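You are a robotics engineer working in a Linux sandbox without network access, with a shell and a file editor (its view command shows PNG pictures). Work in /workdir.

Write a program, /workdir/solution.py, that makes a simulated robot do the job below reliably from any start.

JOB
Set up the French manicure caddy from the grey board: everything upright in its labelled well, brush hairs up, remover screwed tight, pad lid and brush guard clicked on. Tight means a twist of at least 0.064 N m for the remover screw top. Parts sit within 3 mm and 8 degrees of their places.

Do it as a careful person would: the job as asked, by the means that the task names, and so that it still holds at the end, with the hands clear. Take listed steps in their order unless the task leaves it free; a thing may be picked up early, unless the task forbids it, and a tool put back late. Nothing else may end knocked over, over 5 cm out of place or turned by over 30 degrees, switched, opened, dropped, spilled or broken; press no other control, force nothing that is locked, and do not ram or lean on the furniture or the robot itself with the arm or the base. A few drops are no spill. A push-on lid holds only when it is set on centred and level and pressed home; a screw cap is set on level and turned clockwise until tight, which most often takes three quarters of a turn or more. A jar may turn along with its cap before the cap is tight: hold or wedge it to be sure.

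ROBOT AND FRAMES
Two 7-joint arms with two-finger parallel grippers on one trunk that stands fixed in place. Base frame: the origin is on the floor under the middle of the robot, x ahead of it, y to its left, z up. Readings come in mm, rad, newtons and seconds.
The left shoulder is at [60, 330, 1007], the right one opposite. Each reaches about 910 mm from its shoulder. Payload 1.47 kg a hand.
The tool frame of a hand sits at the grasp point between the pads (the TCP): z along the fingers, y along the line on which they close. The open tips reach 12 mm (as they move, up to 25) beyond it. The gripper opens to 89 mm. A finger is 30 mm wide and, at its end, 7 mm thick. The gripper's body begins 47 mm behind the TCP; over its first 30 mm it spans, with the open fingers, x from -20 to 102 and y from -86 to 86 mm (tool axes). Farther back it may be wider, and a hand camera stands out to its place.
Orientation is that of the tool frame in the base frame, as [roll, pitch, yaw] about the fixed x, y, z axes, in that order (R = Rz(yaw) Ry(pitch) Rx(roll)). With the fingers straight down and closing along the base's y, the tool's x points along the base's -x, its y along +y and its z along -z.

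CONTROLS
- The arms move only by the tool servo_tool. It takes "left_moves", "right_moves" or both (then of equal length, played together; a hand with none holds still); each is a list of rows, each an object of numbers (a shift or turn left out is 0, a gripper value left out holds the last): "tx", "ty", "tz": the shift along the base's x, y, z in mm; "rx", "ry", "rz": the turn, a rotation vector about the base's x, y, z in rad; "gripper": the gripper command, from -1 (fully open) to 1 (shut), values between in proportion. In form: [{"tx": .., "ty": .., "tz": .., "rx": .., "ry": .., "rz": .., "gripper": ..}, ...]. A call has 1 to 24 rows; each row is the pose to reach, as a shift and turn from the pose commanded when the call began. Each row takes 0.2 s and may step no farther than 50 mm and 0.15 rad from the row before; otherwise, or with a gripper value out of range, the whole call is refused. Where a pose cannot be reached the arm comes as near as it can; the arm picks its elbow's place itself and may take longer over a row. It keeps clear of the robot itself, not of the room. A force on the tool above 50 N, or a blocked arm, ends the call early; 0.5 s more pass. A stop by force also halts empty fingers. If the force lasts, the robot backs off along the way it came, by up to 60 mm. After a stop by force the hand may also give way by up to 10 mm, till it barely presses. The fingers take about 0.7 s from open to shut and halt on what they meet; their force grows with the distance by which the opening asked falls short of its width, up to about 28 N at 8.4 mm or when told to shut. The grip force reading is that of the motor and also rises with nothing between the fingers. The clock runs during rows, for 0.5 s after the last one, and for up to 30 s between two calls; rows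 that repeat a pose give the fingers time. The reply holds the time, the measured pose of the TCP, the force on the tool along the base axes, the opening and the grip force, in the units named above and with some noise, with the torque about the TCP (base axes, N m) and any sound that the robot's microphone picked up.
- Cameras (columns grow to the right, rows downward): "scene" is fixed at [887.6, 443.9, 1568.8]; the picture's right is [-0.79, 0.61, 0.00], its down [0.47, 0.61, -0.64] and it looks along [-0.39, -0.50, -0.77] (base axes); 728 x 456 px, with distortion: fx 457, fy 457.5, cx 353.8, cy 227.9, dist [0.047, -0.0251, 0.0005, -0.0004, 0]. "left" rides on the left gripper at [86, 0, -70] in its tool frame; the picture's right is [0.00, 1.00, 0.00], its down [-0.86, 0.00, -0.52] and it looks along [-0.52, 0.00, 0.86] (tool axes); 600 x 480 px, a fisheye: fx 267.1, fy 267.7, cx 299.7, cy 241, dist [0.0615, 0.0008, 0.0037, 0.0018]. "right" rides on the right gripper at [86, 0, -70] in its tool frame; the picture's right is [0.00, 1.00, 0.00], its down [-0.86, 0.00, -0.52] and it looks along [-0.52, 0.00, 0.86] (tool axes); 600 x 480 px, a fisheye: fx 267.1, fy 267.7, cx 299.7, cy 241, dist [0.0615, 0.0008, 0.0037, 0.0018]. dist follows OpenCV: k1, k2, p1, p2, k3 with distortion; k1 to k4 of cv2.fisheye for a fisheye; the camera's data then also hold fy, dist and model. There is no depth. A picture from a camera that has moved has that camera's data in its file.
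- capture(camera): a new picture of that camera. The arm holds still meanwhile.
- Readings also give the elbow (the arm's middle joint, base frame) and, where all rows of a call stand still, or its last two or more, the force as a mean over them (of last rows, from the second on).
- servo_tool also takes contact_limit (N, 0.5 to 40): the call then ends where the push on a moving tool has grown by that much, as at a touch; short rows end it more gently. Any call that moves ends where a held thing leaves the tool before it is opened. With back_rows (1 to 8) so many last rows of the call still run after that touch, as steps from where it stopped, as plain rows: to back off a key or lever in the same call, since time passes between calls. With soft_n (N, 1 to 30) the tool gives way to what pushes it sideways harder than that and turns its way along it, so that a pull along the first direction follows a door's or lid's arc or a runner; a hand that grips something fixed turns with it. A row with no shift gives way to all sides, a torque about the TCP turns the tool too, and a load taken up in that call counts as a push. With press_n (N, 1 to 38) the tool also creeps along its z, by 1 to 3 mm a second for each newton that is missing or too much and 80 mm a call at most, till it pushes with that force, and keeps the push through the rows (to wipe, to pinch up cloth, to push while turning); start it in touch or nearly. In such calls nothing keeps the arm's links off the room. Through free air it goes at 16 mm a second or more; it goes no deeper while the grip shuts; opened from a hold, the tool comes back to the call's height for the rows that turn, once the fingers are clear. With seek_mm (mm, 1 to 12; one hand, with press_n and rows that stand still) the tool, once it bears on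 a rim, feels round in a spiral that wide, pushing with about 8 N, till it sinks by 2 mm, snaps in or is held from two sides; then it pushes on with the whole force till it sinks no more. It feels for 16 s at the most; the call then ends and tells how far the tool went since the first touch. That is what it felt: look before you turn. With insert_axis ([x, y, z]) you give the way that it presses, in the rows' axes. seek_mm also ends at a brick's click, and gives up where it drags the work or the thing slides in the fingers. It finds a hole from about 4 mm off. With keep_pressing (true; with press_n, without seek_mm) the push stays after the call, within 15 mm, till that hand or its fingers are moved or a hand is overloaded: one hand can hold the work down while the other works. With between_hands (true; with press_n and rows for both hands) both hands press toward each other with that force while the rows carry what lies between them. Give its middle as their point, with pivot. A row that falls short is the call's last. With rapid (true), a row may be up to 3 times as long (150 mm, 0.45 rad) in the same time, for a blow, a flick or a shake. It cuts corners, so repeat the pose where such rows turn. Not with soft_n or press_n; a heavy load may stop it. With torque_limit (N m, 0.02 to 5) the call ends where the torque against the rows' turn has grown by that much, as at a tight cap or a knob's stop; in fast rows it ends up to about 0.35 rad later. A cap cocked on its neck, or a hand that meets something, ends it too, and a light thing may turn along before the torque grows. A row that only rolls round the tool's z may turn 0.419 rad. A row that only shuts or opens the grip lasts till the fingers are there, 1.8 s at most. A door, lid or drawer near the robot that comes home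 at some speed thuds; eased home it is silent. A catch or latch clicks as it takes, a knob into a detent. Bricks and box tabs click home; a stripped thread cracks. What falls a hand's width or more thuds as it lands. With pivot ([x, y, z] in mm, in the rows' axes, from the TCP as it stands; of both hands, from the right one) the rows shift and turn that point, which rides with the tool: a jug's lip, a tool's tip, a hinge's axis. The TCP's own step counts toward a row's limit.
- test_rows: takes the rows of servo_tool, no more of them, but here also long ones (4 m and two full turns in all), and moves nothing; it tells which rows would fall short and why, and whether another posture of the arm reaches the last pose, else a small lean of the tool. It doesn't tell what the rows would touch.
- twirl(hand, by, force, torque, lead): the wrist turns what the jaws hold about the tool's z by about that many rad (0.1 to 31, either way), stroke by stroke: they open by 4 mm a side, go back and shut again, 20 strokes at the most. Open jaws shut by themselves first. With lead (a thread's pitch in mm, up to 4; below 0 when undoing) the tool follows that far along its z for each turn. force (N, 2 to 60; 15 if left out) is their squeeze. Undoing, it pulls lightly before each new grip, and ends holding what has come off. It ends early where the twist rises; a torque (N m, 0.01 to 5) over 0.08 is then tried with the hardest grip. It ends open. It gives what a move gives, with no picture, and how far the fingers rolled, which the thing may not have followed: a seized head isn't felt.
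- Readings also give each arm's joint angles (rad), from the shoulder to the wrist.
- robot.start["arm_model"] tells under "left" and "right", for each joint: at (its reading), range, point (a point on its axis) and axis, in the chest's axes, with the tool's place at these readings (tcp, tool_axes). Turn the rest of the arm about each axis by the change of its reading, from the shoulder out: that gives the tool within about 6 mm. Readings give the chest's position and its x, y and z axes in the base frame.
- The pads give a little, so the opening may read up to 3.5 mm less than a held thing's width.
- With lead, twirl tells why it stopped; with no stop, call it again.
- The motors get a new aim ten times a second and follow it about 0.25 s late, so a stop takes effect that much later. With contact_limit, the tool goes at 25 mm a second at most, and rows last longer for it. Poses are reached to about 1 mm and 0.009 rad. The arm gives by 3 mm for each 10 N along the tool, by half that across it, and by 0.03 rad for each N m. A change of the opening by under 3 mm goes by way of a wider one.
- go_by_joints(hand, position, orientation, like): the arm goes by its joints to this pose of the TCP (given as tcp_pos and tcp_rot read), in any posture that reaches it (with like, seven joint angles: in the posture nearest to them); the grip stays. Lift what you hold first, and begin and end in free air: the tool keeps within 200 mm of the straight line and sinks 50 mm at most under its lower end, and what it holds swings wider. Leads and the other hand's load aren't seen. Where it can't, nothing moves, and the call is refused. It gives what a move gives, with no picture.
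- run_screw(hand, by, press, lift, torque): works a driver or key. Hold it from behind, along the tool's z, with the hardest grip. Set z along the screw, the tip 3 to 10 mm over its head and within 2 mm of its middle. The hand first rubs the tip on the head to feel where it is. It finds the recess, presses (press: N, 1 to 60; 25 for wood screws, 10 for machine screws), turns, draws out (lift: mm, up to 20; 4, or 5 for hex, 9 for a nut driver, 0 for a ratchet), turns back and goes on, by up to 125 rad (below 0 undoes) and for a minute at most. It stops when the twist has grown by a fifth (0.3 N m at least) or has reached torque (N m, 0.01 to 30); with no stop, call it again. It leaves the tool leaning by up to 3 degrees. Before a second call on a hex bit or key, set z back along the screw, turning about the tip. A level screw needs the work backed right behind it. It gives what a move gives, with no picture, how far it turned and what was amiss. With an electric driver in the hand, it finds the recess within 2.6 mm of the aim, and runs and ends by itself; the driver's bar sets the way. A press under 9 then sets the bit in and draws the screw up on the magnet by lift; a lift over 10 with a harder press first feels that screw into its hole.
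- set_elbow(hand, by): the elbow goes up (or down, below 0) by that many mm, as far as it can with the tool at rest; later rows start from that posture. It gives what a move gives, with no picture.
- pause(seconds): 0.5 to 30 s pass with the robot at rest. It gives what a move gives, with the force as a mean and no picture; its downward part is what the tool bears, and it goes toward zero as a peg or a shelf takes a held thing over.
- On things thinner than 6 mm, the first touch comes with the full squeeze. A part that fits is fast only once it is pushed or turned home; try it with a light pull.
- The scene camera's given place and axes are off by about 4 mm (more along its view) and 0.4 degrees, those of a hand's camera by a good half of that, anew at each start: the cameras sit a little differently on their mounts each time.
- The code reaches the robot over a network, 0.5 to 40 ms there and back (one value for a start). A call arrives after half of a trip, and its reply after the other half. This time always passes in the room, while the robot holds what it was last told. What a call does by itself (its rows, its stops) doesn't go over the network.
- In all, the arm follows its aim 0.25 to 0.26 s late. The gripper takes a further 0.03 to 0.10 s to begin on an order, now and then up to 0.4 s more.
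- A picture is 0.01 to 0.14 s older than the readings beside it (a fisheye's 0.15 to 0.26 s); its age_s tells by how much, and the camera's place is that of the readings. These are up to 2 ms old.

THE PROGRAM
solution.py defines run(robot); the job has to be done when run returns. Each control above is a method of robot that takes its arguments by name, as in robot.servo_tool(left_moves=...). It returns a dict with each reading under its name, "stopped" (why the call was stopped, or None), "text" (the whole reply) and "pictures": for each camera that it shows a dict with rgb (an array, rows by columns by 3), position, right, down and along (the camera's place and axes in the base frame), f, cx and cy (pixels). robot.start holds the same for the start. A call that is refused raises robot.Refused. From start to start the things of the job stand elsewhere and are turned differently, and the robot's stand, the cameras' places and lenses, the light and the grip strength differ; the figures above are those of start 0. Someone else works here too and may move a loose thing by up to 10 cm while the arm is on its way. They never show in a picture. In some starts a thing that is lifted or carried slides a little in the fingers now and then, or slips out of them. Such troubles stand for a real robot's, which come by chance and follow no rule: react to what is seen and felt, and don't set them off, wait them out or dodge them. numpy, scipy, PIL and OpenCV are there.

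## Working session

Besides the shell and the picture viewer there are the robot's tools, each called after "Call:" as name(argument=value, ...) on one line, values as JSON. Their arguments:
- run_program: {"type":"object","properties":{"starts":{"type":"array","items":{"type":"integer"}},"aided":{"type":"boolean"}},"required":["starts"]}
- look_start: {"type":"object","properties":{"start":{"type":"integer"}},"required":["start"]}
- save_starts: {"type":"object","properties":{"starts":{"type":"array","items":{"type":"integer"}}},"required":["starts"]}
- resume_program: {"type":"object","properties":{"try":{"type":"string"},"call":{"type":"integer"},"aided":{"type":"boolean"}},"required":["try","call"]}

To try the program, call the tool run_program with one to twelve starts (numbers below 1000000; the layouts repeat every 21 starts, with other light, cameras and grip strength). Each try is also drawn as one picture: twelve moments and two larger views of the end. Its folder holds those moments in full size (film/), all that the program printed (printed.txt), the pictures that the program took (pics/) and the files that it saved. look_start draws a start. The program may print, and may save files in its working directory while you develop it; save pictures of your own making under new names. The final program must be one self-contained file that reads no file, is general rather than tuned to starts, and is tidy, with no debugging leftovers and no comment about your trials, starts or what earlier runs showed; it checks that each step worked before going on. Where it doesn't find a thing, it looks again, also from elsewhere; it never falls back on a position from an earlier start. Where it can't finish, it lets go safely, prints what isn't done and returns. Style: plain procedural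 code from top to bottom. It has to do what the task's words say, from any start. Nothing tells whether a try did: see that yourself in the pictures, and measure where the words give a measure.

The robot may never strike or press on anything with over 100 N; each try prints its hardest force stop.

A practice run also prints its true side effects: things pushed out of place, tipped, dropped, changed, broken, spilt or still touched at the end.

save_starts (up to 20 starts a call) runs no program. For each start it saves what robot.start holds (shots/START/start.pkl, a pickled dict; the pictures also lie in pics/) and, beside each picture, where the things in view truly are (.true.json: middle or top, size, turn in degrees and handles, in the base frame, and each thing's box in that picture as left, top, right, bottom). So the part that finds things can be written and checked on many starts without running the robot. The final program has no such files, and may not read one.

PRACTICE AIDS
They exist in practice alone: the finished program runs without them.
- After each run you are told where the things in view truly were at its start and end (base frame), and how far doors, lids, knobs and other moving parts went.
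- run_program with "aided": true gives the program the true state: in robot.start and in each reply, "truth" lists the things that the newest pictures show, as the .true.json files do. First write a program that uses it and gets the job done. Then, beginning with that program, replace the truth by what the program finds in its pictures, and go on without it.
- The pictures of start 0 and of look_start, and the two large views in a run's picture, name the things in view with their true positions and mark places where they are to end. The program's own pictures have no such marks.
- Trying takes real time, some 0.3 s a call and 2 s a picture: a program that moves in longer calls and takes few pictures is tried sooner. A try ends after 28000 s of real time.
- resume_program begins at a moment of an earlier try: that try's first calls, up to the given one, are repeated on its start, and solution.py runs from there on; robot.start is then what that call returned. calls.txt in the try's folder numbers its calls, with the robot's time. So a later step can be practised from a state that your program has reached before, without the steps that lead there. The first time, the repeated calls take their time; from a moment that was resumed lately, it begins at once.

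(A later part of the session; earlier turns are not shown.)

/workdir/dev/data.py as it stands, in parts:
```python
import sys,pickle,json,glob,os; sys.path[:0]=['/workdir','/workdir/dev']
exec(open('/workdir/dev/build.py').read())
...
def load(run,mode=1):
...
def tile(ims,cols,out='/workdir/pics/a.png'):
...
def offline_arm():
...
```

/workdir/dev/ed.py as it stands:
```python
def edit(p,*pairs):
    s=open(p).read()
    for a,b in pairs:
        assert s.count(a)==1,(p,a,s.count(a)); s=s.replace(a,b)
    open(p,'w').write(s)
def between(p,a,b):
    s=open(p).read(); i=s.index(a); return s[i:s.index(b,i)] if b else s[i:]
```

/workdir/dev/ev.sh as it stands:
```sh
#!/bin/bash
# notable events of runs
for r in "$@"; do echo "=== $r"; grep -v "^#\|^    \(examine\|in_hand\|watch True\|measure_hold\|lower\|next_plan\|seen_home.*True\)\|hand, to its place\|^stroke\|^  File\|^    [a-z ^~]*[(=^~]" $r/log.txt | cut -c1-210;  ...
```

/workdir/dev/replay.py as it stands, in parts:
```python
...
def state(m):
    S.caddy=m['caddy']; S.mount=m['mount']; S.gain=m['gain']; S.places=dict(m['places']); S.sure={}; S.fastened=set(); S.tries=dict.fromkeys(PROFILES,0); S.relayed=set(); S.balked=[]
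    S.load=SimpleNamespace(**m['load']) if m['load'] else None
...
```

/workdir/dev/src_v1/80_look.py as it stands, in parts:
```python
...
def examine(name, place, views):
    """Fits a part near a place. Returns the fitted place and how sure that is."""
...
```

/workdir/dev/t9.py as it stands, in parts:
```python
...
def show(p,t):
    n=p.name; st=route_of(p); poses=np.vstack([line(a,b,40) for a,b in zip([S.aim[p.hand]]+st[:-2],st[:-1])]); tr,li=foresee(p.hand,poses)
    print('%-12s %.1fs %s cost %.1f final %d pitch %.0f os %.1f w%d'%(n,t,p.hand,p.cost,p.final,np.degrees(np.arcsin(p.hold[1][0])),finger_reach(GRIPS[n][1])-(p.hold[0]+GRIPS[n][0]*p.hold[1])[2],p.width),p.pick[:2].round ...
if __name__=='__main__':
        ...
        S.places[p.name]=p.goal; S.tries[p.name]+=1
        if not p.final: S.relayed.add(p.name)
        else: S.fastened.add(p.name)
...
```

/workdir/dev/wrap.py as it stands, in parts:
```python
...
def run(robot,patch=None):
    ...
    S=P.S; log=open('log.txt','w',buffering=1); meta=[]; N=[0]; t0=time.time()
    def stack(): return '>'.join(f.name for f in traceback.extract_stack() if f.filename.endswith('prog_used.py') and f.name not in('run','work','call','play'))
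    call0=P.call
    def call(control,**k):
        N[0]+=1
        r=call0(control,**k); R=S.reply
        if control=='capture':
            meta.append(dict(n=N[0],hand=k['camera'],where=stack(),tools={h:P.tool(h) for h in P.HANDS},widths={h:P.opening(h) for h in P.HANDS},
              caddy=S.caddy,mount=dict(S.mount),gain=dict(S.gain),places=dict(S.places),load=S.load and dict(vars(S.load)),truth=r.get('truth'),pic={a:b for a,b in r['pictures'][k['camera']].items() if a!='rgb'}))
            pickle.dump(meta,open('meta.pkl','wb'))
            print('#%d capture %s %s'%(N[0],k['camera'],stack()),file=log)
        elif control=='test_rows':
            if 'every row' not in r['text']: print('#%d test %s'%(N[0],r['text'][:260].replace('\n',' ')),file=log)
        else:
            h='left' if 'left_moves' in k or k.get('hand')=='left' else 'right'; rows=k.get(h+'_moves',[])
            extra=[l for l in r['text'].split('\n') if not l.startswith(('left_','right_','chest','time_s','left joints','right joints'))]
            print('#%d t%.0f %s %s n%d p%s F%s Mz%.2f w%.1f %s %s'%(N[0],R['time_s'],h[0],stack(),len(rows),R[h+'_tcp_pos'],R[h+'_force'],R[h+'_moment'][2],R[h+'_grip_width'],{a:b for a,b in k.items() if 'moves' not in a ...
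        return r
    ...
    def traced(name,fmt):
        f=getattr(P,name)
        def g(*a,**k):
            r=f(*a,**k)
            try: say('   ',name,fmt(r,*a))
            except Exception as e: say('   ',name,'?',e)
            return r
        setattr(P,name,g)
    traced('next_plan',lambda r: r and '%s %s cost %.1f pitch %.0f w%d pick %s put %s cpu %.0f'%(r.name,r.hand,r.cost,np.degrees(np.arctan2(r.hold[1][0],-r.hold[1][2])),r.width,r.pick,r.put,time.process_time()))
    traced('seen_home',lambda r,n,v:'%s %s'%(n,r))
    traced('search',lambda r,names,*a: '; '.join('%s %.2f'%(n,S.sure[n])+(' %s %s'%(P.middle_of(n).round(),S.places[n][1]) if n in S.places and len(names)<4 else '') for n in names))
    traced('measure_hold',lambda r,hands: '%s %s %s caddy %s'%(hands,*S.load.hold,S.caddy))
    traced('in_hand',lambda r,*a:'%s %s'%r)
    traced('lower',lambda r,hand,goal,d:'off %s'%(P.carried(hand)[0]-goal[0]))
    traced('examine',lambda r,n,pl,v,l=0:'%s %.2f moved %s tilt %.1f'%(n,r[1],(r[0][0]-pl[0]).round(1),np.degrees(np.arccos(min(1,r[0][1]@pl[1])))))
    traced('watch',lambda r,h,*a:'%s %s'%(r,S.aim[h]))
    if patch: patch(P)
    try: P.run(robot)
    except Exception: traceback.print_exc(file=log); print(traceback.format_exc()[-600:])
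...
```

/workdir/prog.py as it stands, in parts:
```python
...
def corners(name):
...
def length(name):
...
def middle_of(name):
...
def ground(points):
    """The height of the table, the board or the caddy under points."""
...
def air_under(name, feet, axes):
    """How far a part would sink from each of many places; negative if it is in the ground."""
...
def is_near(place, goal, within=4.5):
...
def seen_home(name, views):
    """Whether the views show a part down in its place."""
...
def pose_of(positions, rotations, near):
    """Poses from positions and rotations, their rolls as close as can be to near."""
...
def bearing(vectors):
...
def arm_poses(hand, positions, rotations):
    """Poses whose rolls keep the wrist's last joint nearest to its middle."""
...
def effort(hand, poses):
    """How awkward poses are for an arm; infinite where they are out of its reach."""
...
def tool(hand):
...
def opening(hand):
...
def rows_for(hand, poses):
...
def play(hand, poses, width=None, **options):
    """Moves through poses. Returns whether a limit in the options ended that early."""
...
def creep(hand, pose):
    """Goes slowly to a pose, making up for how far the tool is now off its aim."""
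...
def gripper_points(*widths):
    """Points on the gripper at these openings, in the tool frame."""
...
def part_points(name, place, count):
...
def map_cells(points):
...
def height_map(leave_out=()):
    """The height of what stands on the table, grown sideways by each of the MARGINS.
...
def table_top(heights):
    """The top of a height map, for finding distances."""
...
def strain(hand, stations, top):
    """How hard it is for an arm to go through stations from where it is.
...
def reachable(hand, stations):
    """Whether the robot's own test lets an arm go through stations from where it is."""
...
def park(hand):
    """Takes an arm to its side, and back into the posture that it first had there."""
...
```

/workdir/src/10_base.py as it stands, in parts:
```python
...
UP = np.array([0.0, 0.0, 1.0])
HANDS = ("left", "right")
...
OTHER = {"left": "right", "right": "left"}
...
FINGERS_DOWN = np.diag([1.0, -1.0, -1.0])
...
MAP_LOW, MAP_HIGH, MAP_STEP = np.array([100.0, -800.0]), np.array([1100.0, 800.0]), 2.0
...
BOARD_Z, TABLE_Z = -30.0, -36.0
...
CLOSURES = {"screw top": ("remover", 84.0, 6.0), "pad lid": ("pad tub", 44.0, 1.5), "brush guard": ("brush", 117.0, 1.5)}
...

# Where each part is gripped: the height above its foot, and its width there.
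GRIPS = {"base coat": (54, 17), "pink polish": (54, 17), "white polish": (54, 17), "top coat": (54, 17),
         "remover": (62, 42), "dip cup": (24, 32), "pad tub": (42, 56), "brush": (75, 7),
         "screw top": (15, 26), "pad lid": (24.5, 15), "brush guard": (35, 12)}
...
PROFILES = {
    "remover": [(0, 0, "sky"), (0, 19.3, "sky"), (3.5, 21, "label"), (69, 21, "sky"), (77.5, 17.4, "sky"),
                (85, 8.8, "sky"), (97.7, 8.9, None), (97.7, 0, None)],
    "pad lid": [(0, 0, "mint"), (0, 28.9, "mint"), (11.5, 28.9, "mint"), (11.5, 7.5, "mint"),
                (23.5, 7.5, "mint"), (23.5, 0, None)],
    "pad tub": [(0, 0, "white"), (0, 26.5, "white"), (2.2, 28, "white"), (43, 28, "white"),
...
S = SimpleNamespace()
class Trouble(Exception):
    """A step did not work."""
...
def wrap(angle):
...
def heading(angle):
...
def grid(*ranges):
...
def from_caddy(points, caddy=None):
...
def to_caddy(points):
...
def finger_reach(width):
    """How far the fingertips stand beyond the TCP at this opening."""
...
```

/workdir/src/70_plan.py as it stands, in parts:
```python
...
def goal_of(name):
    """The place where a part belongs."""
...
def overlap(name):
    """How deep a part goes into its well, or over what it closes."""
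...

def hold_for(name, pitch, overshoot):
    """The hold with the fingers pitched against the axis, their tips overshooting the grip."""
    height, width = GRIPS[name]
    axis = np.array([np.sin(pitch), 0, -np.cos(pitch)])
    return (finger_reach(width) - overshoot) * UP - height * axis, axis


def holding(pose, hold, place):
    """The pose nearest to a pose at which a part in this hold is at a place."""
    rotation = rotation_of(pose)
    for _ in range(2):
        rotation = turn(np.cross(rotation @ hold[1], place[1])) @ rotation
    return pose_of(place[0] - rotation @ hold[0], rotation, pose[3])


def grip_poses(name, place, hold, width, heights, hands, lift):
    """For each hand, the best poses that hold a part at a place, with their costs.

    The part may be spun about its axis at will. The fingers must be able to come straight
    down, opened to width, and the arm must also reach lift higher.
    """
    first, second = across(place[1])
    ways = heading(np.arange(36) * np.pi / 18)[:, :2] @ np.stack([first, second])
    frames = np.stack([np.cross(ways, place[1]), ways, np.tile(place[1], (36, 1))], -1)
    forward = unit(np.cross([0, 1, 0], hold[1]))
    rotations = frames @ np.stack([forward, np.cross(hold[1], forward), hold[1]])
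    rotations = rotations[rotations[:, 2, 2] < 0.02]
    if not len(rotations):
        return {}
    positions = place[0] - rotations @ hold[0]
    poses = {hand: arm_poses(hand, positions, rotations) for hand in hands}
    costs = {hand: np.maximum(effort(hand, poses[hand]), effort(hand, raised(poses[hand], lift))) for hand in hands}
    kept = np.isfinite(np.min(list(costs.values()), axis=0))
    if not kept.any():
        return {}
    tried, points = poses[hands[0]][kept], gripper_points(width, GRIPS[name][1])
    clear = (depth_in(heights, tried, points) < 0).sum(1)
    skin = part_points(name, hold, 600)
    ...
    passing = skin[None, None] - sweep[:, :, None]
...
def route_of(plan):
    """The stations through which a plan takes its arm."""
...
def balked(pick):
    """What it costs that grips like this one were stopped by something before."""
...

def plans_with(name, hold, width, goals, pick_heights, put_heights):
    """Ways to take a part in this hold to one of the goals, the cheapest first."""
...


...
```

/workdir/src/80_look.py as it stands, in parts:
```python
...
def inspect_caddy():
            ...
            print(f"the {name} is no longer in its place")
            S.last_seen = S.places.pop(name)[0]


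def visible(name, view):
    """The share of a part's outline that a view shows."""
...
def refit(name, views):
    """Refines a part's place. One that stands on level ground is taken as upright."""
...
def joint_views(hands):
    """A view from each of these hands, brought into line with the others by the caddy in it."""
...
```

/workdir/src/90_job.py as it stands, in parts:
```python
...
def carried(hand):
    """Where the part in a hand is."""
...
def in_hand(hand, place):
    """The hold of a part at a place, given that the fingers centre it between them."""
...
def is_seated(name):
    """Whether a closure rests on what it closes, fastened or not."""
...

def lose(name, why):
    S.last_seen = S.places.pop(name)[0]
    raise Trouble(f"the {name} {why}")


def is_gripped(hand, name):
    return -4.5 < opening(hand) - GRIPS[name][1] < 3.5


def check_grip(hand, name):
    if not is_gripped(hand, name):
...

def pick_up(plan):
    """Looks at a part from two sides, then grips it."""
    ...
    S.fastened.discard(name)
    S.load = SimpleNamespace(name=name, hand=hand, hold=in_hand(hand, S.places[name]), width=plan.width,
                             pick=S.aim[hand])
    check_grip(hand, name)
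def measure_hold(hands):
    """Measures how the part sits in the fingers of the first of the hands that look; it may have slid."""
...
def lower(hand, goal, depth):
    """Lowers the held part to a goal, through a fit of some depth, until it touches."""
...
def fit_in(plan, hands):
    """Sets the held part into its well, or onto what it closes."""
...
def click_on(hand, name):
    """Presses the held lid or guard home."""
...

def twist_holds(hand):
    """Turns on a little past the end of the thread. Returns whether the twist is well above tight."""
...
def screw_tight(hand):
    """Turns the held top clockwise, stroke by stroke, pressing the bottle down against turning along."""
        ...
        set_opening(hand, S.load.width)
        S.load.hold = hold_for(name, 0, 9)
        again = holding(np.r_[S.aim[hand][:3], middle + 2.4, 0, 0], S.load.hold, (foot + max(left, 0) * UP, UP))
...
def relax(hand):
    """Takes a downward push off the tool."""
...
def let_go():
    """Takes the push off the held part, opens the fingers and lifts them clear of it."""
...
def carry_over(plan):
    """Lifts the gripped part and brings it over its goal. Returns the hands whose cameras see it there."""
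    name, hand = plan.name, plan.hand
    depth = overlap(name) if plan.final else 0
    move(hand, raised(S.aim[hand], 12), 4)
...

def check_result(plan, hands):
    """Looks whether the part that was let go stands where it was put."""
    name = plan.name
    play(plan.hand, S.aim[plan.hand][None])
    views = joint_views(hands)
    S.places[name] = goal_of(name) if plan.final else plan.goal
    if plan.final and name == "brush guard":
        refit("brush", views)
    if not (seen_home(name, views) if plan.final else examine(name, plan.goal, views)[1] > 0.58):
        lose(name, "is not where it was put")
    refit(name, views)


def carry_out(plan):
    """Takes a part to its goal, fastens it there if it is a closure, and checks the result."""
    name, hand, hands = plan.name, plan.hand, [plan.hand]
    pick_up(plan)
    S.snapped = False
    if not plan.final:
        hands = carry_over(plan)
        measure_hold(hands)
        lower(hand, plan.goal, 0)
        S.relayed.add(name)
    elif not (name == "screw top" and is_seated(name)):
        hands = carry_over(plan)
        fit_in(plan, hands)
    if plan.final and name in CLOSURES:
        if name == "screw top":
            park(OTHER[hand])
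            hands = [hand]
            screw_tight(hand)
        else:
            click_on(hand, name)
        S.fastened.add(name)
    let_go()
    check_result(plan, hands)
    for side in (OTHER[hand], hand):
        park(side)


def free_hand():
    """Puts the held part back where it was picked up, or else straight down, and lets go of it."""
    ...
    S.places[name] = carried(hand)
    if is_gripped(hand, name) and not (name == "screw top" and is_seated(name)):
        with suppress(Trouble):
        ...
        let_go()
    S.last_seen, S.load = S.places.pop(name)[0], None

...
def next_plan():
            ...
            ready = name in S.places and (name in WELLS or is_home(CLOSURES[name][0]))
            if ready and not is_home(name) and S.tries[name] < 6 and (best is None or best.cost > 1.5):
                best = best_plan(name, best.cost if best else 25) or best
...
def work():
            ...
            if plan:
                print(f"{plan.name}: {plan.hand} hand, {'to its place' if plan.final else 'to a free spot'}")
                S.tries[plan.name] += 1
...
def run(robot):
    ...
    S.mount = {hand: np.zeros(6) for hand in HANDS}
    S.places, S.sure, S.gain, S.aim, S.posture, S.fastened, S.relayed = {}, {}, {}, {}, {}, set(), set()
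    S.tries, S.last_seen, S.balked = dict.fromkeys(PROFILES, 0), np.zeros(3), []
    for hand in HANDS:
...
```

```bash
cd /workdir && bash dev/ev.sh runs/016_start*
```

```text
=== runs/016_start60
    search remover 0.74; pad lid 0.78; pad tub 0.79; pink polish 0.77; top coat 0.70; base coat 0.77; white polish 0.78; brush 0.74; screw top 0.82; dip cup 0.88; brush guard 0.78
the right arm was stopped: stopped in row 10 (right hand): the held thing left the tool; the commanded pose is now the measured one
    seen_home remover False
    search remover 0.84 [ 452. -348.  814.] [ 0. -0.  1.]
the right arm was stopped: stopped in row 12 (right hand): the held thing left the tool; the commanded pose is now the measured one
    seen_home pad tub False
    search pad tub 0.78 [ 448. -411.  791.] [ 0. -0.  1.]
The caddy is set up.
real 1108 cpu 72 robot 789 mem 304
=== runs/016_start61
    search remover 0.71; pad lid 0.80; pad tub 0.78; pink polish 0.74; top coat 0.70; base coat 0.72; white polish 0.78; brush 0.69; screw top 0.76; dip cup 0.86; brush guard 0.80
The caddy is set up.
real 966 cpu 63 robot 690 mem 331
=== runs/016_start62
    search remover 0.80; pad lid 0.81; pad tub 0.79; pink polish 0.77; top coat 0.68; base coat 0.74; white polish 0.71; brush 0.69; screw top 0.83; dip cup 0.89; brush guard 0.72
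screw top: right hand, to a free spot
the fingers did not hold the pad lid
    seen_home pad lid False
    search pad lid 0.83 [ 497. -153.  777.] [-0.    0.01  1.  ]
The caddy is set up.
real 1167 cpu 72 robot 798 mem 331
=== runs/016_start64
    search remover 0.78; pad lid 0.82; pad tub 0.75; pink polish 0.78; top coat 0.66; base coat 0.74; white polish 0.78; brush 0.66; screw top 0.86; dip cup 0.90; brush guard 0.67
The caddy is set up.
real 1011 cpu 59 robot 708 mem 306
=== runs/016_start69
    search remover 0.79; pad lid 0.85; pad tub 0.78; pink polish 0.68; top coat 0.71; base coat 0.77; white polish 0.82; brush 0.69; screw top 0.76; dip cup 0.88; brush guard 0.74
The caddy is set up.
real 1122 cpu 72 robot 748 mem 326
=== runs/016_start70
    search remover 0.76; pad lid 0.82; pad tub 0.80; pink polish 0.67; top coat 0.66; base coat 0.71; white polish 0.74; brush 0.70; screw top 0.80; dip cup 0.74; brush guard 0.71
The caddy is set up.
real 1066 cpu 73 robot 759 mem 330
=== runs/016_start71
    search remover 0.78; pad lid 0.79; pad tub 0.75; pink polish 0.73; top coat 0.67; base coat 0.72; white polish 0.78; brush 0.68; screw top 0.83; dip cup 0.85; brush guard 0.76
The caddy is set up.
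real 1121 cpu 75 robot 758 mem 322
=== runs/016_start72
    search remover 0.74; pad lid 0.82; pad tub 0.78; pink polish 0.78; top coat 0.71; base coat 0.76; white polish 0.75; brush 0.69; screw top 0.74; dip cup 0.82; brush guard 0.80
white polish: left hand, to a free spot
The caddy is set up.
real 1068 cpu 75 robot 753 mem 306
```

View /workdir/runs/016_start72/film.png

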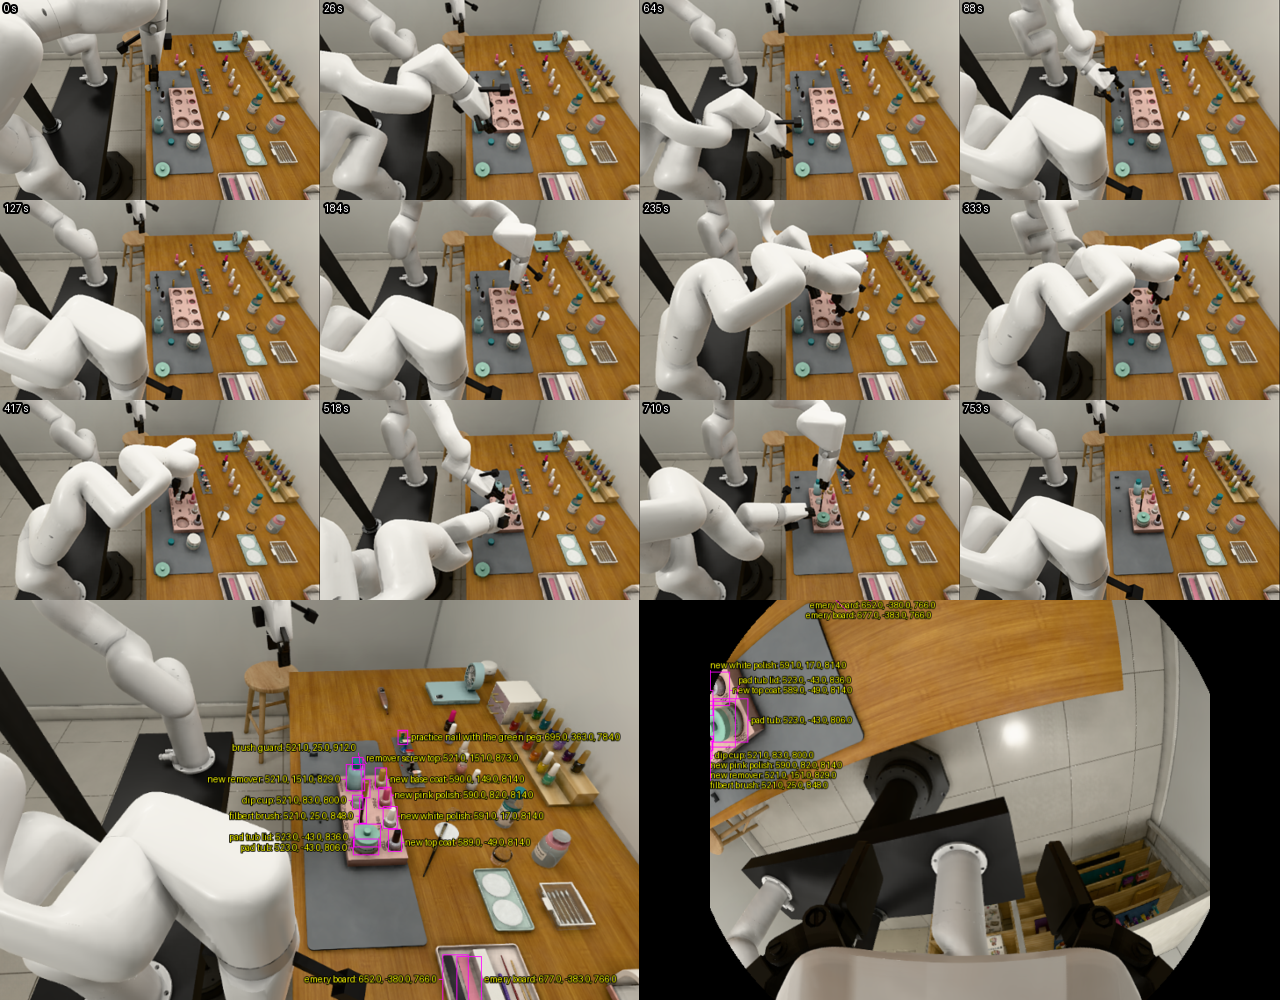

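```bash
cd /workdir && grep -B6 -A6 "^the right arm was stopped" runs/016_start60/log.txt | cut -c1-250 | sed 's/ q \[.*//' ; grep -B12 -A6 "^the fingers did not hold" runs/016_start62/log.txt | cut -c1-220| sed 's/ q \[.*//'
```

```text
#223 t327 r carry_out>pick_up>creep>move n6 p[438.8, -380.8, 862.5] F[0.3, 0.6, -0.1] Mz0.01 w60.0 {'contact_limit': 5} 
#224 t328 r carry_out>pick_up>creep>move n6 p[439.8, -381.5, 842.1] F[0.8, 0.6, 0.1] Mz0.01 w60.0 {'contact_limit': 5} 
#225 t330 r carry_out>pick_up>set_opening n1 p[439.9, -381.4, 842.4] F[-0.1, 0.1, -0.4] Mz-0.01 w41.4  
    in_hand [-0.98 -0.   76.76] [ 0.  0. -1.]
#226 t331 r carry_out>carry_over>move n3 p[439.5, -381.3, 853.6] F[0.7, 0.8, -1.8] Mz0.02 w41.4  
#227 t333 r carry_out>carry_over>travel n20 p[464.6, -259.2, 893.3] F[-0.3, 1.4, 0.2] Mz0.02 w0.0  stopped in row 10 (right hand): the held thing left the tool; the commanded pose is now the measured one
the right arm was stopped: stopped in row 10 (right hand): the held thing left the tool; the commanded pose is now the measured one
#228 t335 r recover>free_hand>let_go>set_opening n1 p[465.1, -262.5, 893.4] F[0.3, -0.7, -1.2] Mz0.00 w60.1  
#229 t336 r recover>free_hand>let_go>move n3 p[464.5, -263.2, 913.5] F[-0.2, -0.6, 0.1] Mz0.02 w60.1  
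#230 t337 r recover>free_hand>let_go>move n2 p[464.9, -262.6, 947.6] F[0.5, 0.5, 0.5] Mz0.02 w60.1  
#231 t339 r recover>park>travel n6 p[331.3, -423.8, 1030.2] F[-0.3, 0.0, 0.5] Mz0.00 w60.1  
#232 t341 r seek>side_views>views_from>travel n6 p[493.5, -253.1, 937.9] F[0.5, 0.2, 0.3] Mz-0.02 w88.7  
#233 t342 r seek>side_views>views_from>look n1 p[493.7, -253.3, 937.4] F[0.6, -0.9, -0.3] Mz0.00 w88.7  
--
#324 t467 r carry_out>pick_up>creep>move n6 p[421.9, -495.8, 835.1] F[-0.5, 0.3, -0.2] Mz-0.02 w73.2 {'contact_limit': 5} 
#325 t468 r carry_out>pick_up>creep>move n6 p[421.0, -495.8, 813.3] F[0.3, 0.0, 0.0] Mz0.00 w73.2 {'contact_limit': 5} 
#326 t470 r carry_out>pick_up>set_opening n1 p[421.6, -495.1, 813.5] F[0.2, 0.6, 0.3] Mz-0.03 w55.7  
    in_hand [ 0.16  0.   53.68] [ 0. -0. -1.]
#327 t471 r carry_out>carry_over>move n3 p[420.8, -494.7, 825.3] F[0.3, 0.2, -0.3] Mz-0.05 w55.7  
#328 t474 r carry_out>carry_over>travel n18 p[474.5, -334.6, 855.8] F[-0.6, 2.3, -0.3] Mz0.01 w0.2  stopped in row 12 (right hand): the held thing left the tool; the commanded pose is now the measured one
the right arm was stopped: stopped in row 12 (right hand): the held thing left the tool; the commanded pose is now the measured one
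#329 t475 r recover>free_hand>let_go>set_opening n1 p[474.5, -337.7, 855.4] F[0.6, 0.4, -0.4] Mz0.01 w74.1  
#330 t476 r recover>free_hand>let_go>move n3 p[474.4, -338.5, 875.6] F[-0.7, 0.1, 0.2] Mz-0.02 w74.1  
#331 t478 r recover>free_hand>let_go>move n2 p[474.6, -337.5, 910.4] F[0.5, -0.2, -0.2] Mz0.04 w74.1  
#332 t479 r recover>park>travel n5 p[329.9, -423.1, 1028.8] F[0.2, 0.1, 0.3] Mz-0.02 w74.1  
#333 t481 r seek>side_views>views_from>travel n6 p[492.1, -254.0, 937.6] F[-0.5, -0.4, 0.6] Mz-0.01 w89.0  
#334 t482 r seek>side_views>views_from>look n1 p[491.3, -254.0, 937.4] F[0.6, -0.4, 0.1] Mz0.06 w89.0  
    examine brush guard 1.04 moved [-0.1 -0.5  0.1] tilt 0.9
#444 t649 l carry_out>pick_up>travel n9 p[523.0, -86.0, 910.7] F[0.0, 0.1, -1.1] Mz0.01 w32.9  
#445 t650 l carry_out>pick_up>look n1 p[523.0, -86.1, 910.8] F[0.4, 0.0, -0.5] Mz0.02 w32.9  
#446 capture left carry_out>pick_up>look>capture
    examine pad lid 1.25 moved [-0.1 -0.2 -0.1] tilt 0.3
    examine brush guard 1.15 moved [ 0.1 -0.4  0.1] tilt 0.7
    examine pad lid 1.21 moved [-0.1 -0.3 -0.2] tilt 0.2
#447 t651 l carry_out>pick_up>move n4 p[523.4, -88.2, 850.5] F[-0.3, 0.4, 0.1] Mz-0.01 w32.9  
#448 t653 l carry_out>pick_up>creep>move n6 p[524.1, -87.1, 827.1] F[-0.1, -0.7, -0.2] Mz0.04 w32.9 {'contact_limit': 5} 
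#449 t655 l carry_out>pick_up>creep>move n6 p[523.5, -86.3, 805.7] F[0.7, -0.3, 0.1] Mz-0.03 w32.9 {'contact_limit': 5} 
#450 t656 l carry_out>pick_up>set_opening n1 p[523.8, -86.6, 805.9] F[-0.5, -0.1, 0.3] Mz0.02 w0.0  
    in_hand [ 0.52  0.   39.69] [-0.  0. -1.]
the fingers did not hold the pad lid
#451 t656 l recover>free_hand>let_go>set_opening n1 p[523.8, -86.6, 805.9] F[0.2, 0.0, 0.4] Mz-0.03 w32.7  
#452 t658 l recover>free_hand>let_go>move n3 p[524.0, -86.9, 825.1] F[0.3, 0.4, 0.0] Mz0.00 w32.7  
#453 t659 l recover>free_hand>let_go>move n2 p[524.2, -87.0, 860.5] F[0.1, 0.5, -1.5] Mz0.03 w32.7  
#454 t663 l recover>park>travel n16 p[330.4, 419.7, 1029.6] F[0.2, 0.4, -0.8] Mz-0.02 w32.7  
#455 t666 r seek>side_views>views_from>travel n10 p[539.7, -49.9, 940.1] F[0.1, 0.6, -0.8] Mz-0.02 w88.3  
#456 t666 r seek>side_views>views_from>look n1 p[540.2, -50.1, 940.5] F[0.1, -0.2, -0.1] Mz0.04 w88.3  
```

```bash
cd /workdir && cat > /tmp/e2.py <<'E'
import sys; sys.path.insert(0,'/workdir/dev')
from ed import *
P='src/70_plan.py'
edit(P,
 (between(P,'def hold_for','def holding'),'''def foot_grip(name):
    """A grip near a part's foot, for when it has fallen over: the height, and the width there."""
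    height = max(length(name) - GRIPS[name][0], 2)
    return height, round(2 * np.interp(height + 8, *corners(name)[1:-1].T))


def hold_for(grip, pitch, overshoot):
    """The hold with the fingers pitched against the axis, their tips overshooting the grip."""
    height, girth = grip
    axis = np.array([np.sin(pitch), 0, -np.cos(pitch)])
    return (finger_reach(girth) - overshoot) * UP - height * axis, axis


'''),
 (between(P,'def grip_poses','    first, second'),'''def grip_poses(way, place, heights, hands, lift):
    """For each hand, the best poses that hold a part at a place in one way, with their costs.

    The part may be spun about its axis at will. The open fingers must be able to come
    straight down, and the arm must also reach lift higher.
    """
    name, hold, width = way.name, way.hold, way.width
'''),
 ('''    ways = heading(np.arange(36) * np.pi / 18)[:, :2] @ np.stack([first, second])
    frames = np.stack([np.cross(ways, place[1]), ways, np.tile(place[1], (36, 1))], -1)''',
  '''    sides = heading(np.arange(36) * np.pi / 18)[:, :2] @ np.stack([first, second])
    frames = np.stack([np.cross(sides, place[1]), sides, np.tile(place[1], (36, 1))], -1)'''),
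 ('gripper_points(width, GRIPS[name][1])','gripper_points(width, way.girth)'),
 (between(P,'def plans_with',None),'''def plans_with(way, goals, pick_heights, put_heights):
    """Plans that take a part to one of the goals, holding it in one way; the cheapest first."""
    picks = grip_poses(way, S.places[way.name], pick_heights, HANDS, 70)
    for hand in picks:
        picks[hand] = sorted(((cost + balked(pick), pick) for cost, pick in picks[hand]), key=lambda item: item[0])
    hands, plans = [hand for hand in picks if picks[hand]], []
    for goal in goals if hands else ():
        for hand, puts in grip_poses(way, goal, put_heights, hands, 50).items():
            plans += [SimpleNamespace(**vars(way), hand=hand, pick=pick, put=put, goal=goal,
                                      cost=way.basic + pick_cost + put_cost)
                      for (pick_cost, pick), (put_cost, put) in product(picks[hand][:2], puts)]
    return sorted(plans, key=lambda plan: plan.cost)


def ways_to_hold(name, purpose):
    """The ways in which a part may be held for a purpose, the most natural first."""
    grips, pitches = [GRIPS[name]], [0, 12, 24, 36, 48, 60, 70, 80, 90]
    if purpose == "home":
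        pitches = {"screw top": [0], "pad lid": [0], "brush guard": [0, 12, 24]}.get(name, pitches)
    elif S.places[name][1][2] < 0.9:
        grips.append(foot_grip(name))
        pitches += [105, 120, 135, 150, 160, 170] if purpose == "lie" else []
    ways = [SimpleNamespace(name=name, purpose=purpose, hold=hold_for(grip, np.radians(pitch), overshoot),
                            girth=grip[1], width=grip[1] + gap, sink=3.5 * (overshoot < 1),
                            basic=DETOURS[purpose] + rank + pitch / 40 + shallow + narrow)
            for (rank, grip), pitch in product(enumerate(grips), pitches)
            for overshoot, shallow in ((10, 0), (5, 0.5), (2.5, 2), (0.5, 4))
            for gap, narrow in ((18, 0), (10, 0.7))]
    return sorted(ways, key=lambda way: way.basic)


def cheapest_plan(name, purpose, goals, limit):
    """The cheapest plan below a limit that takes a part to one of the goals, or None."""
    at_pick = height_map((name,))
    at_goal = at_pick if purpose == "home" else at_pick - 4
    if purpose == "home" and name in CLOSURES:
        at_goal = height_map((name, CLOSURES[name][0]))
        at_pick = at_goal if is_seated(name) else at_pick
    best, strains, top = None, {}, table_top(at_pick)
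    for way in ways_to_hold(name, purpose):
        if way.basic > limit:
            break
        for plan in plans_with(way, goals, at_pick, at_goal)[:40]:
            if plan.cost > limit:
                break
            key = (plan.hand, *np.round(np.r_[plan.pick[3:], plan.put[3:], plan.put[:2] / 500], 1))
            if key not in strains:
                strains[key] = strain(plan.hand, route_of(plan), top)
            plan.cost += strains[key]
            if plan.cost < limit and reachable(plan.hand, route_of(plan)):
                best, limit = plan, plan.cost - 0.15
    return best


def free_spots(name, axis, count):
    """Roomy places on the board, within the reach of both hands, where a part can rest along an axis."""
    heights = height_map((name,))[..., 0]
    room = ndimage.distance_transform_edt(np.abs(heights - S.caddy[2] - BOARD_Z - 1) < 1) * MAP_STEP
    spots = from_caddy(grid(np.arange(-150, 60, 10), np.arange(-300, 301, 10), [BOARD_Z]).reshape(-1, 3))
    feet = spots - axis * length(name) / 2
    feet -= UP * air_under(name, feet, np.tile(axis, (len(feet), 1)))[:, None]
    spine = feet[:, None] + np.linspace(0, length(name), 9)[:, None] * axis
    spare = room[map_cells(spine)].min(1) - corners(name)[:, 1].max()
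    above = np.tile(FINGERS_DOWN, (len(spots), 1, 1))
    costs = sum(np.minimum(effort(hand, arm_poses(hand, spots + 130 * UP, above)), 4) for hand in HANDS)
    costs += np.where(spare > 4, np.linalg.norm(spots - middle_of(name), axis=1) / 400 - np.minimum(spare, 30) / 10, np.inf)
    chosen = []
    while len(chosen) < count and np.isfinite(costs.min()):
        chosen.append((feet[costs.argmin()], axis))
        costs[np.linalg.norm(feet - chosen[-1][0], axis=1) < 60] = np.inf
    return chosen


def best_plan(name, limit):
    """The cheapest plan below a limit that takes a part home, or else to where it is easier to take from."""
    best = cheapest_plan(name, "home", [goal_of(name)], limit)
    detours = {} if name == "brush" else {"stand": [(UP, 4)]}
    if S.places[name][1][2] < 0.9:
        detours["lie"] = [(axis, 2) for axis in heading(np.array([-1.2, -0.4, 0.4, 1.2]))]
    for purpose, choices in detours.items():
        limit = best.cost if best else limit
        if limit > DETOURS[purpose] + 2 and purpose not in S.detours[name]:
            goals = [goal for axis, count in choices for goal in free_spots(name, axis, count)]
            best = cheapest_plan(name, purpose, goals, limit) or best
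    return best
'''))
edit('src/10_base.py',
 ('''# Where each part is gripped''','''# What a move is for, and what it costs extra: taking a part home, or standing or laying it on a free spot.
DETOURS = {"home": 0, "stand": 3, "lie": 8}

# Where each part is gripped'''))
P='src/90_job.py'
edit(P,
 ('''def lose(name, why):
    S.last_seen = S.places.pop(name)[0]
''','''def forget(name):
    S.last_seen, S.detours[name] = S.places.pop(name)[0], set()


def lose(name, why):
    forget(name)
'''),
 (between(P,'def is_gripped','def pick_up'),'''def is_gripped():
    return -4.5 < opening(S.load.hand) - S.load.girth < 3.5


def check_grip():
    if not is_gripped():
        raise Trouble(f"the fingers did not hold the {S.load.name}")


'''),
 ('''    S.load = SimpleNamespace(name=name, hand=hand, hold=in_hand(hand, S.places[name]), width=plan.width,
                             pick=S.aim[hand])''','''    S.load = SimpleNamespace(name=name, hand=hand, hold=in_hand(hand, S.places[name]), width=plan.width,
                             girth=plan.girth, pick=S.aim[hand])'''),
 ('hold_for(name, 0, 9)','hold_for(GRIPS[name], 0, 9)'),
 ('if is_gripped(hand, name) and not','if is_gripped() and not'),
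 ('''    S.last_seen, S.load = S.places.pop(name)[0], None''','''    forget(name)
    S.load = None'''),
 ('depth = overlap(name) if plan.final else 0','depth = overlap(name) if plan.purpose == "home" else 0'),
 (between(P,'def check_result','def free_hand'),'''def check_result(plan, hands):
    """Looks whether the part that was let go stands where it was put."""
    name, home = plan.name, plan.purpose == "home"
    play(plan.hand, S.aim[plan.hand][None])
    views = joint_views(hands)
    S.places[name] = goal_of(name) if home else plan.goal
    if home and name == "brush guard":
        refit("brush", views)
    if not (seen_home(name, views) if home else examine(name, plan.goal, views)[1] > 0.58):
        lose(name, "is not where it was put")
    refit(name, views)


def put_home(plan):
    """Takes the gripped part to its place and fastens it if it is a closure. Returns the hands that see it."""
    name, hand, hands = plan.name, plan.hand, [plan.hand]
    S.snapped = False
    if not (name == "screw top" and is_seated(name)):
        hands = carry_over(plan)
        fit_in(plan, hands)
    if name == "screw top":
        park(OTHER[hand])
        hands = [hand]
        screw_tight(hand)
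    elif name in CLOSURES:
        click_on(hand, name)
    if name == "brush guard":
        straighten_brush(hand)
    S.fastened.add(name)
    return hands


def carry_out(plan):
    """Takes a part where a plan says, and checks the result."""
    pick_up(plan)
    if plan.purpose == "home":
        hands = put_home(plan)
    else:
        hands = carry_over(plan)
        measure_hold(hands)
        lower(plan.hand, plan.goal, 0)
        S.detours[plan.name].add(plan.purpose)
    let_go()
    check_result(plan, hands)
    for hand in (OTHER[plan.hand], plan.hand):
        park(hand)


'''),
 ('''def twist_holds''','''def straighten_brush(hand):
    """Leads the brush upright in its well by the guard that is on it."""
    relax(hand)
    S.places["brush"] = goal_of("brush")
    foot = np.r_[S.places["brush"][0][:2], carried(hand)[0][2]]
    creep(hand, holding(S.aim[hand], S.load.hold, (foot, UP)))


def twist_holds'''),
 ('''print(f"{plan.name}: {plan.hand} hand, {'to its place' if plan.final else 'to a free spot'}")''','''print(f"{plan.name}: {plan.hand} hand, {'to its place' if plan.purpose == 'home' else 'to a free spot'}")'''),
 ('S.tries[name] < 6','S.tries[name] < 8'),
 ('''    S.places, S.sure, S.gain, S.aim, S.posture, S.fastened, S.relayed = {}, {}, {}, {}, {}, set(), set()
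''','''    S.places, S.sure, S.gain, S.aim, S.posture, S.fastened = {}, {}, {}, {}, {}, set()
    S.detours = {name: set() for name in PROFILES}
'''),
)
s=open(P).read().replace('check_grip(hand, name)','check_grip()'); open(P,'w').write(s)
edit('src/80_look.py',('''            S.last_seen = S.places.pop(name)[0]


def visible''','''            forget(name)


def visible'''),('''        S.last_seen = S.places.pop(name)[0]
    if gone''','''        forget(name)
    if gone'''))
edit('dev/replay.py',('S.relayed=set()','S.detours={n:set() for n in PROFILES}'))
edit('dev/t9.py',("final %d pitch","%s pitch"),("p.final,np.degrees(np.arcsin(p.hold[1][0]))","p.purpose,np.degrees(np.arctan2(p.hold[1][0],-p.hold[1][2]))"),("if not p.final: S.relayed.add(p.name)","if p.purpose!='home': S.detours[p.name].add(p.purpose)"))
edit('dev/wrap.py',("'%s %s cost %.1f pitch %.0f w%d pick %s put %s cpu %.0f'%(r.name,r.hand,","'%s %s %s cost %.1f pitch %.0f w%d pick %s put %s cpu %.0f'%(r.name,r.hand,r.purpose,"))
E
python3 /tmp/e2.py && cat > dev/t20.py <<'E'
from replay import *
import time
offline_arm()
# planner on fallen parts: RUN seed names...
run=sys.argv[1]; rng=np.random.default_rng(int(sys.argv[2])); M=frames(run)
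for name in sys.argv[3:]:
  ms=[m for m in M if m['load'] and m['load']['name']==name]
  for trial in range(4):
    state(ms[0]); S.load=None; S.fastened=set(CLOSURES)-{name}
    S.fastened={n for n in S.fastened if is_near(S.places[n],goal_of(n))}
    flip=trial==3 and name in('screw top','dip cup','pad lid','brush guard','pad tub')
    H=height_map((name,))[...,1]
    while 1:
        c=from_caddy([rng.uniform(-160,40),rng.uniform(-330,330),0]); ax=-UP if flip else heading(rng.uniform(0,7))
        f=c-ax*length(name)/2; f=f-UP*air_under(name,f[None],ax[None])[0]
        if H[map_cells(part_points(name,(f,ax),300))].max()<S.caddy[2]-28 and ground(c[None])[0]>S.caddy[2]-31: break
    S.places[name]=(f,ax); o=[]; t=time.time()
    for k in range(4):
        p=best_plan(name,25)
        if not p: o.append('NONE'); break
        o.append('%s %s c%.1f p%.0f w%d s%d'%(p.purpose,p.hand[0],p.cost,np.degrees(np.arctan2(p.hold[1][0],-p.hold[1][2])),p.width,p.sink))
        S.places[name]=p.goal; S.detours[name].add(p.purpose)
        if p.purpose=='home': break
    print(run[-2:],'%-11s'%name,to_caddy(c)[:2].round(),'FLIP' if flip else '%4.0f'%np.degrees(bearing(ax)),'%.0fs'%(time.time()-t),' > '.join(o),flush=True)
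E
python3 dev/build.py; (OMP_NUM_THREADS=1 timeout 550 python3 dev/t20.py runs/016_start64 1 brush "brush guard" "screw top" "dip cup" "pad lid" "pad tub" "top coat" > /tmp/o1 2>&1 &) ; sleep 3;  OMP_NUM_THREADS=1 timeout 550 python3 dev/t20.py runs/016_start70 2 brush "brush guard" "screw top" "dip cup" "pad lid" "remover" "top coat"; sleep 15; cat /tmp/o1
```

```text
70 brush       [-33. 309.]  -86 6s home l c7.0 p80 w25 s3
70 brush       [ -82. -206.]  139 6s home r c6.7 p80 w25 s3
70 brush       [-58. 258.]  -49 3s home l c6.7 p80 w25 s3
70 brush       [-96. 280.] -171 14s home l c17.6 p90 w17 s3
70 brush guard [ -21. -259.]   42 16s lie r c10.8 p90 w30 s0 > stand r c11.6 p80 w30 s3 > home l c0.0 p0 w30 s0
70 brush guard [-72. 259.] -114 24s lie l c11.3 p90 w30 s0 > stand l c11.7 p80 w30 s3 > home l c0.0 p0 w30 s0
70 brush guard [-92.  15.]   87 16s NONE
70 brush guard [-140. -305.] FLIP 24s NONE
70 screw top   [-42. 175.]  163 9s stand l c8.8 p60 w36 s0 > home l c0.0 p0 w44 s0
70 screw top   [-121. -217.]   73 8s stand r c9.4 p70 w44 s3 > home l c0.0 p0 w44 s0
70 screw top   [ -39. -256.]    8 8s stand r c9.7 p70 w44 s3 > home l c0.0 p0 w44 s0
70 screw top   [   7. -264.] FLIP 16s lie r c13.8 p150 w44 s0 > stand r c9.4 p70 w44 s3 > home l c0.0 p0 w44 s0
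70 dip cup     [-59. 289.]  -59 1s home l c4.1 p60 w50 s0
70 dip cup     [  33. -180.]  -84 9s home r c7.6 p70 w50 s3
70 dip cup     [ 25. 188.]    5 23s lie l c10.2 p80 w50 s0 > home r c9.5 p70 w50 s3
70 dip cup     [   5. -257.] FLIP 16s lie r c16.7 p150 w46 s0 > stand r c6.3 p70 w42 s0 > home l c0.0 p0 w50 s0
70 pad lid     [-149.  318.]  179 36s lie l c13.0 p60 w76 s0 > NONE
70 pad lid     [ -96. -298.]  156 6s stand r c6.6 p48 w33 s0 > home r c0.0 p0 w33 s0
70 pad lid     [-87.  15.]    3 15s lie l c11.3 p90 w76 s0 > stand r c7.6 p48 w33 s0 > home l c0.0 p0 w33 s0
70 pad lid     [-130. -191.] FLIP 10s lie l c13.0 p150 w76 s0 > stand r c7.3 p48 w33 s0 > home r c0.0 p0 w33 s0
70 remover     [-148. -192.] -134 2s home l c2.6 p60 w60 s0
70 remover     [ 13. 194.]   21 1s home l c2.5 p70 w60 s0
70 remover     [-51. 193.]  163 3s home l c3.9 p60 w60 s0
70 remover     [ -17. -203.] -140 1s home l c2.4 p70 w60 s0
70 top coat    [-136.  309.]   19 1s home l c2.7 p60 w35 s0
70 top coat    [-106. -159.]  169 10s stand r c8.3 p60 w36 s0 > home l c0.3 p12 w35 s0
70 top coat    [-61. 273.]  -64 1s home l c2.7 p70 w35 s0
70 top coat    [-63. 258.]   98 1s home l c2.8 p70 w35 s0
64 brush       [-58. 297.]   58 9s home l c10.6 p90 w25 s3
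64 brush       [ -69. -242.]  162 6s home r c6.8 p80 w25 s3
64 brush       [-119. -157.]  -59 5s home r c6.6 p80 w25 s3
64 brush       [-105. -224.]   29 4s home r c6.5 p80 w25 s3
64 brush guard [ -57. -254.] -110 24s lie l c12.3 p90 w30 s0 > stand r c14.0 p80 w30 s3 > home r c0.0 p0 w30 s0
64 brush guard [-152.   19.] -176 8s stand r c9.5 p70 w30 s3 > home l c0.0 p0 w30 s0
64 brush guard [-148.   93.]  -18 23s lie l c13.6 p90 w30 s0 > stand r c15.3 p80 w30 s3 > home l c0.0 p0 w30 s0
64 brush guard [ -41. -158.] FLIP 23s NONE
64 screw top   [  -9. -232.]  -31 16s lie l c10.3 p90 w44 s0 > stand r c5.5 p60 w44 s0 > home l c0.0 p0 w44 s0
64 screw top   [-23. 189.]   77 4s stand l c5.8 p60 w44 s0 > home l c0.0 p0 w44 s0
64 screw top   [   0. -204.]   33 11s stand r c10.1 p70 w44 s3 > home l c0.0 p0 w44 s0
64 screw top   [ 11. 238.] FLIP 18s lie l c14.2 p150 w44 s0 > stand r c13.0 p70 w44 s3 > home l c0.0 p0 w44 s0
64 dip cup     [-159.   96.]  -71 3s home r c3.8 p60 w50 s0
64 dip cup     [-32. 201.]   26 4s home l c5.6 p60 w50 s0
64 dip cup     [-25. 277.]  -28 7s home l c6.6 p70 w50 s3
64 dip cup     [-127.  -82.] FLIP 14s lie l c13.2 p150 w46 s0 > home r c5.7 p60 w42 s0
64 pad lid     [ -76. -260.] -106 7s stand r c6.6 p48 w33 s0 > home r c0.0 p0 w33 s0
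64 pad lid     [-84. 149.]  -98 23s lie l c13.5 p90 w76 s0 > stand r c6.6 p48 w33 s0 > home l c0.0 p0 w33 s0
64 pad lid     [-74. 242.] -106 5s stand l c6.5 p48 w33 s0 > home r c0.0 p0 w33 s0
64 pad lid     [  39. -169.] FLIP 15s lie r c13.8 p150 w76 s0 > NONE
64 pad tub     [-109. -282.]  103 1s home r c1.8 p48 w74 s0
64 pad tub     [ -86. -258.]   82 1s home r c2.2 p70 w74 s0
64 pad tub     [-45. 311.]  -49 1s home l c2.0 p48 w74 s0
64 pad tub     [ -2. 171.] FLIP 5s lie l c12.8 p135 w74 s0 > home r c1.8 p60 w74 s0
64 top coat    [-41. 276.]  -83 1s home l c2.6 p70 w35 s0
64 top coat    [ -60. -279.] -164 1s home l c2.3 p60 w35 s0
64 top coat    [-117. -242.] -157 8s home l c8.0 p70 w27 s0
64 top coat    [ -82. -177.]  -23 31s lie l c14.6 p90 w44 s0 > stand r c11.3 p70 w44 s3 > home r c0.0 p0 w35 s0
```

```bash
cd /workdir && cat > /tmp/e3.py <<'E'
import sys; sys.path.insert(0,'/workdir/dev')
from ed import *
edit('src/70_plan.py',
 ('''        pitches = {"screw top": [0], "pad lid": [0], "brush guard": [0, 12, 24]}.get(name, pitches)''',
  '''        pitches = [0] if name in ("screw top", "pad lid") else pitches'''),
 ('''    at_goal = at_pick if purpose == "home" else at_pick - 4
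''','''    at_goal = at_pick - DETOURS[purpose][1]
'''),
 ('basic=DETOURS[purpose] + rank','basic=DETOURS[purpose][0] + rank'),
 ('limit > DETOURS[purpose] + 2','limit > DETOURS[purpose][0] + 2'))
edit('src/10_base.py',
 ('''# What a move is for, and what it costs extra: taking a part home, or standing or laying it on a free spot.
DETOURS = {"home": 0, "stand": 3, "lie": 8}''','''# A part is taken home, or stood or laid on a free spot: the extra cost, and how far above that it may be let go.
DETOURS = {"home": (0, 0), "stand": (3, 4), "lie": (8, 9)}'''))
edit('dev/wrap.py',
 ("            pickle.dump(meta,open('meta.pkl','wb'))\n","            pickle.dump(meta,open('meta.pkl','wb'))\n            for t in r.get('truth') or []: TR[NAME.get(t['name'],t['name'])]=(N[0],np.round(t['centre']),round(t.get('tilt',0)))\n"),
 ("    def stack():","    TR={}; NAME={'new white polish':'white polish','new pink polish':'pink polish','new top coat':'top coat','new base coat':'base coat','new remover':'remover','remover screw top':'screw top','pad tub lid':'pad lid','filbert brush':'brush'}\n    def stack():"),
 ("if n in S.places and len(names)<4 else '') for n in names))","if n in S.places and len(names)<4 else '')+(' TRUE #%d %s tilt %d'%TR[n] if n in TR and len(names)<4 else '') for n in names))"))
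E
python3 /tmp/e3.py && python3 dev/build.py && cat > dev/drop.py <<'E'
"""Practice only: opens the fingers in mid-carry, once for each part, to exercise the recovery."""
import numpy as np, traceback
def patcher(names=None):
    def patch(P):
        S=P.S; play0=P.play; done=set()
        def play(hand,poses,width=None,**o):
            st=[f.name for f in traceback.extract_stack()]
            if S.load and st[-3:-1]==['carry_over','travel'] and S.load.name not in done and (names is None or S.load.name in names) and len(poses)>3:
                done.add(S.load.name); rng=np.random.default_rng(int(abs(S.aim[hand][0])*1000))
                k=int(rng.integers(1,len(poses)-1)); a=max(0,k-15)
                if a: play0(hand,poses[:a])
                part=poses[a:k+4]; rows=P.rows_for(hand,part); rows[k-a]['gripper']=float(1-2*min(89,S.load.girth+14)/89)
                P.call('servo_tool',**{hand+'_moves':rows}); S.aim[hand]=P.pose_of(*P.tool(hand),part[-1][3])
                raise P.Trouble('DROPPED %s at %d of %d, from %s'%(S.load.name,k,len(poses),P.to_caddy(P.carried(hand)[0]).round()))
            return play0(hand,poses,width,**o)
        P.play=play
    return patch
E
cat > solution.py <<'E'
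import sys; sys.path.insert(0,'/workdir/dev')
import wrap, drop
def run(robot): wrap.run(robot, drop.patcher())
E
OMP_NUM_THREADS=1 timeout 550 python3 dev/t20.py runs/016_start64 1 "brush guard" "brush guard"
```

```text
64 brush guard [-58. 297.]   58 1s home l c4.6 p90 w30 s0
64 brush guard [-94. 190.]  122 7s home l c6.8 p90 w22 s0
64 brush guard [ -69. -242.]  162 5s home r c5.1 p90 w30 s0
64 brush guard [-119. -157.] FLIP 15s lie l c14.7 p135 w30 s0 > home r c5.1 p90 w30 s0
64 brush guard [ 36. 305.]  -69 3s home l c5.0 p90 w30 s0
64 brush guard [-35. 183.] -114 6s home l c6.7 p90 w30 s3
64 brush guard [  23. -304.] -148 6s home l c7.2 p90 w30 s3
64 brush guard [ -68. -289.] FLIP 16s lie l c14.7 p135 w30 s0 > home r c5.0 p90 w30 s0
```

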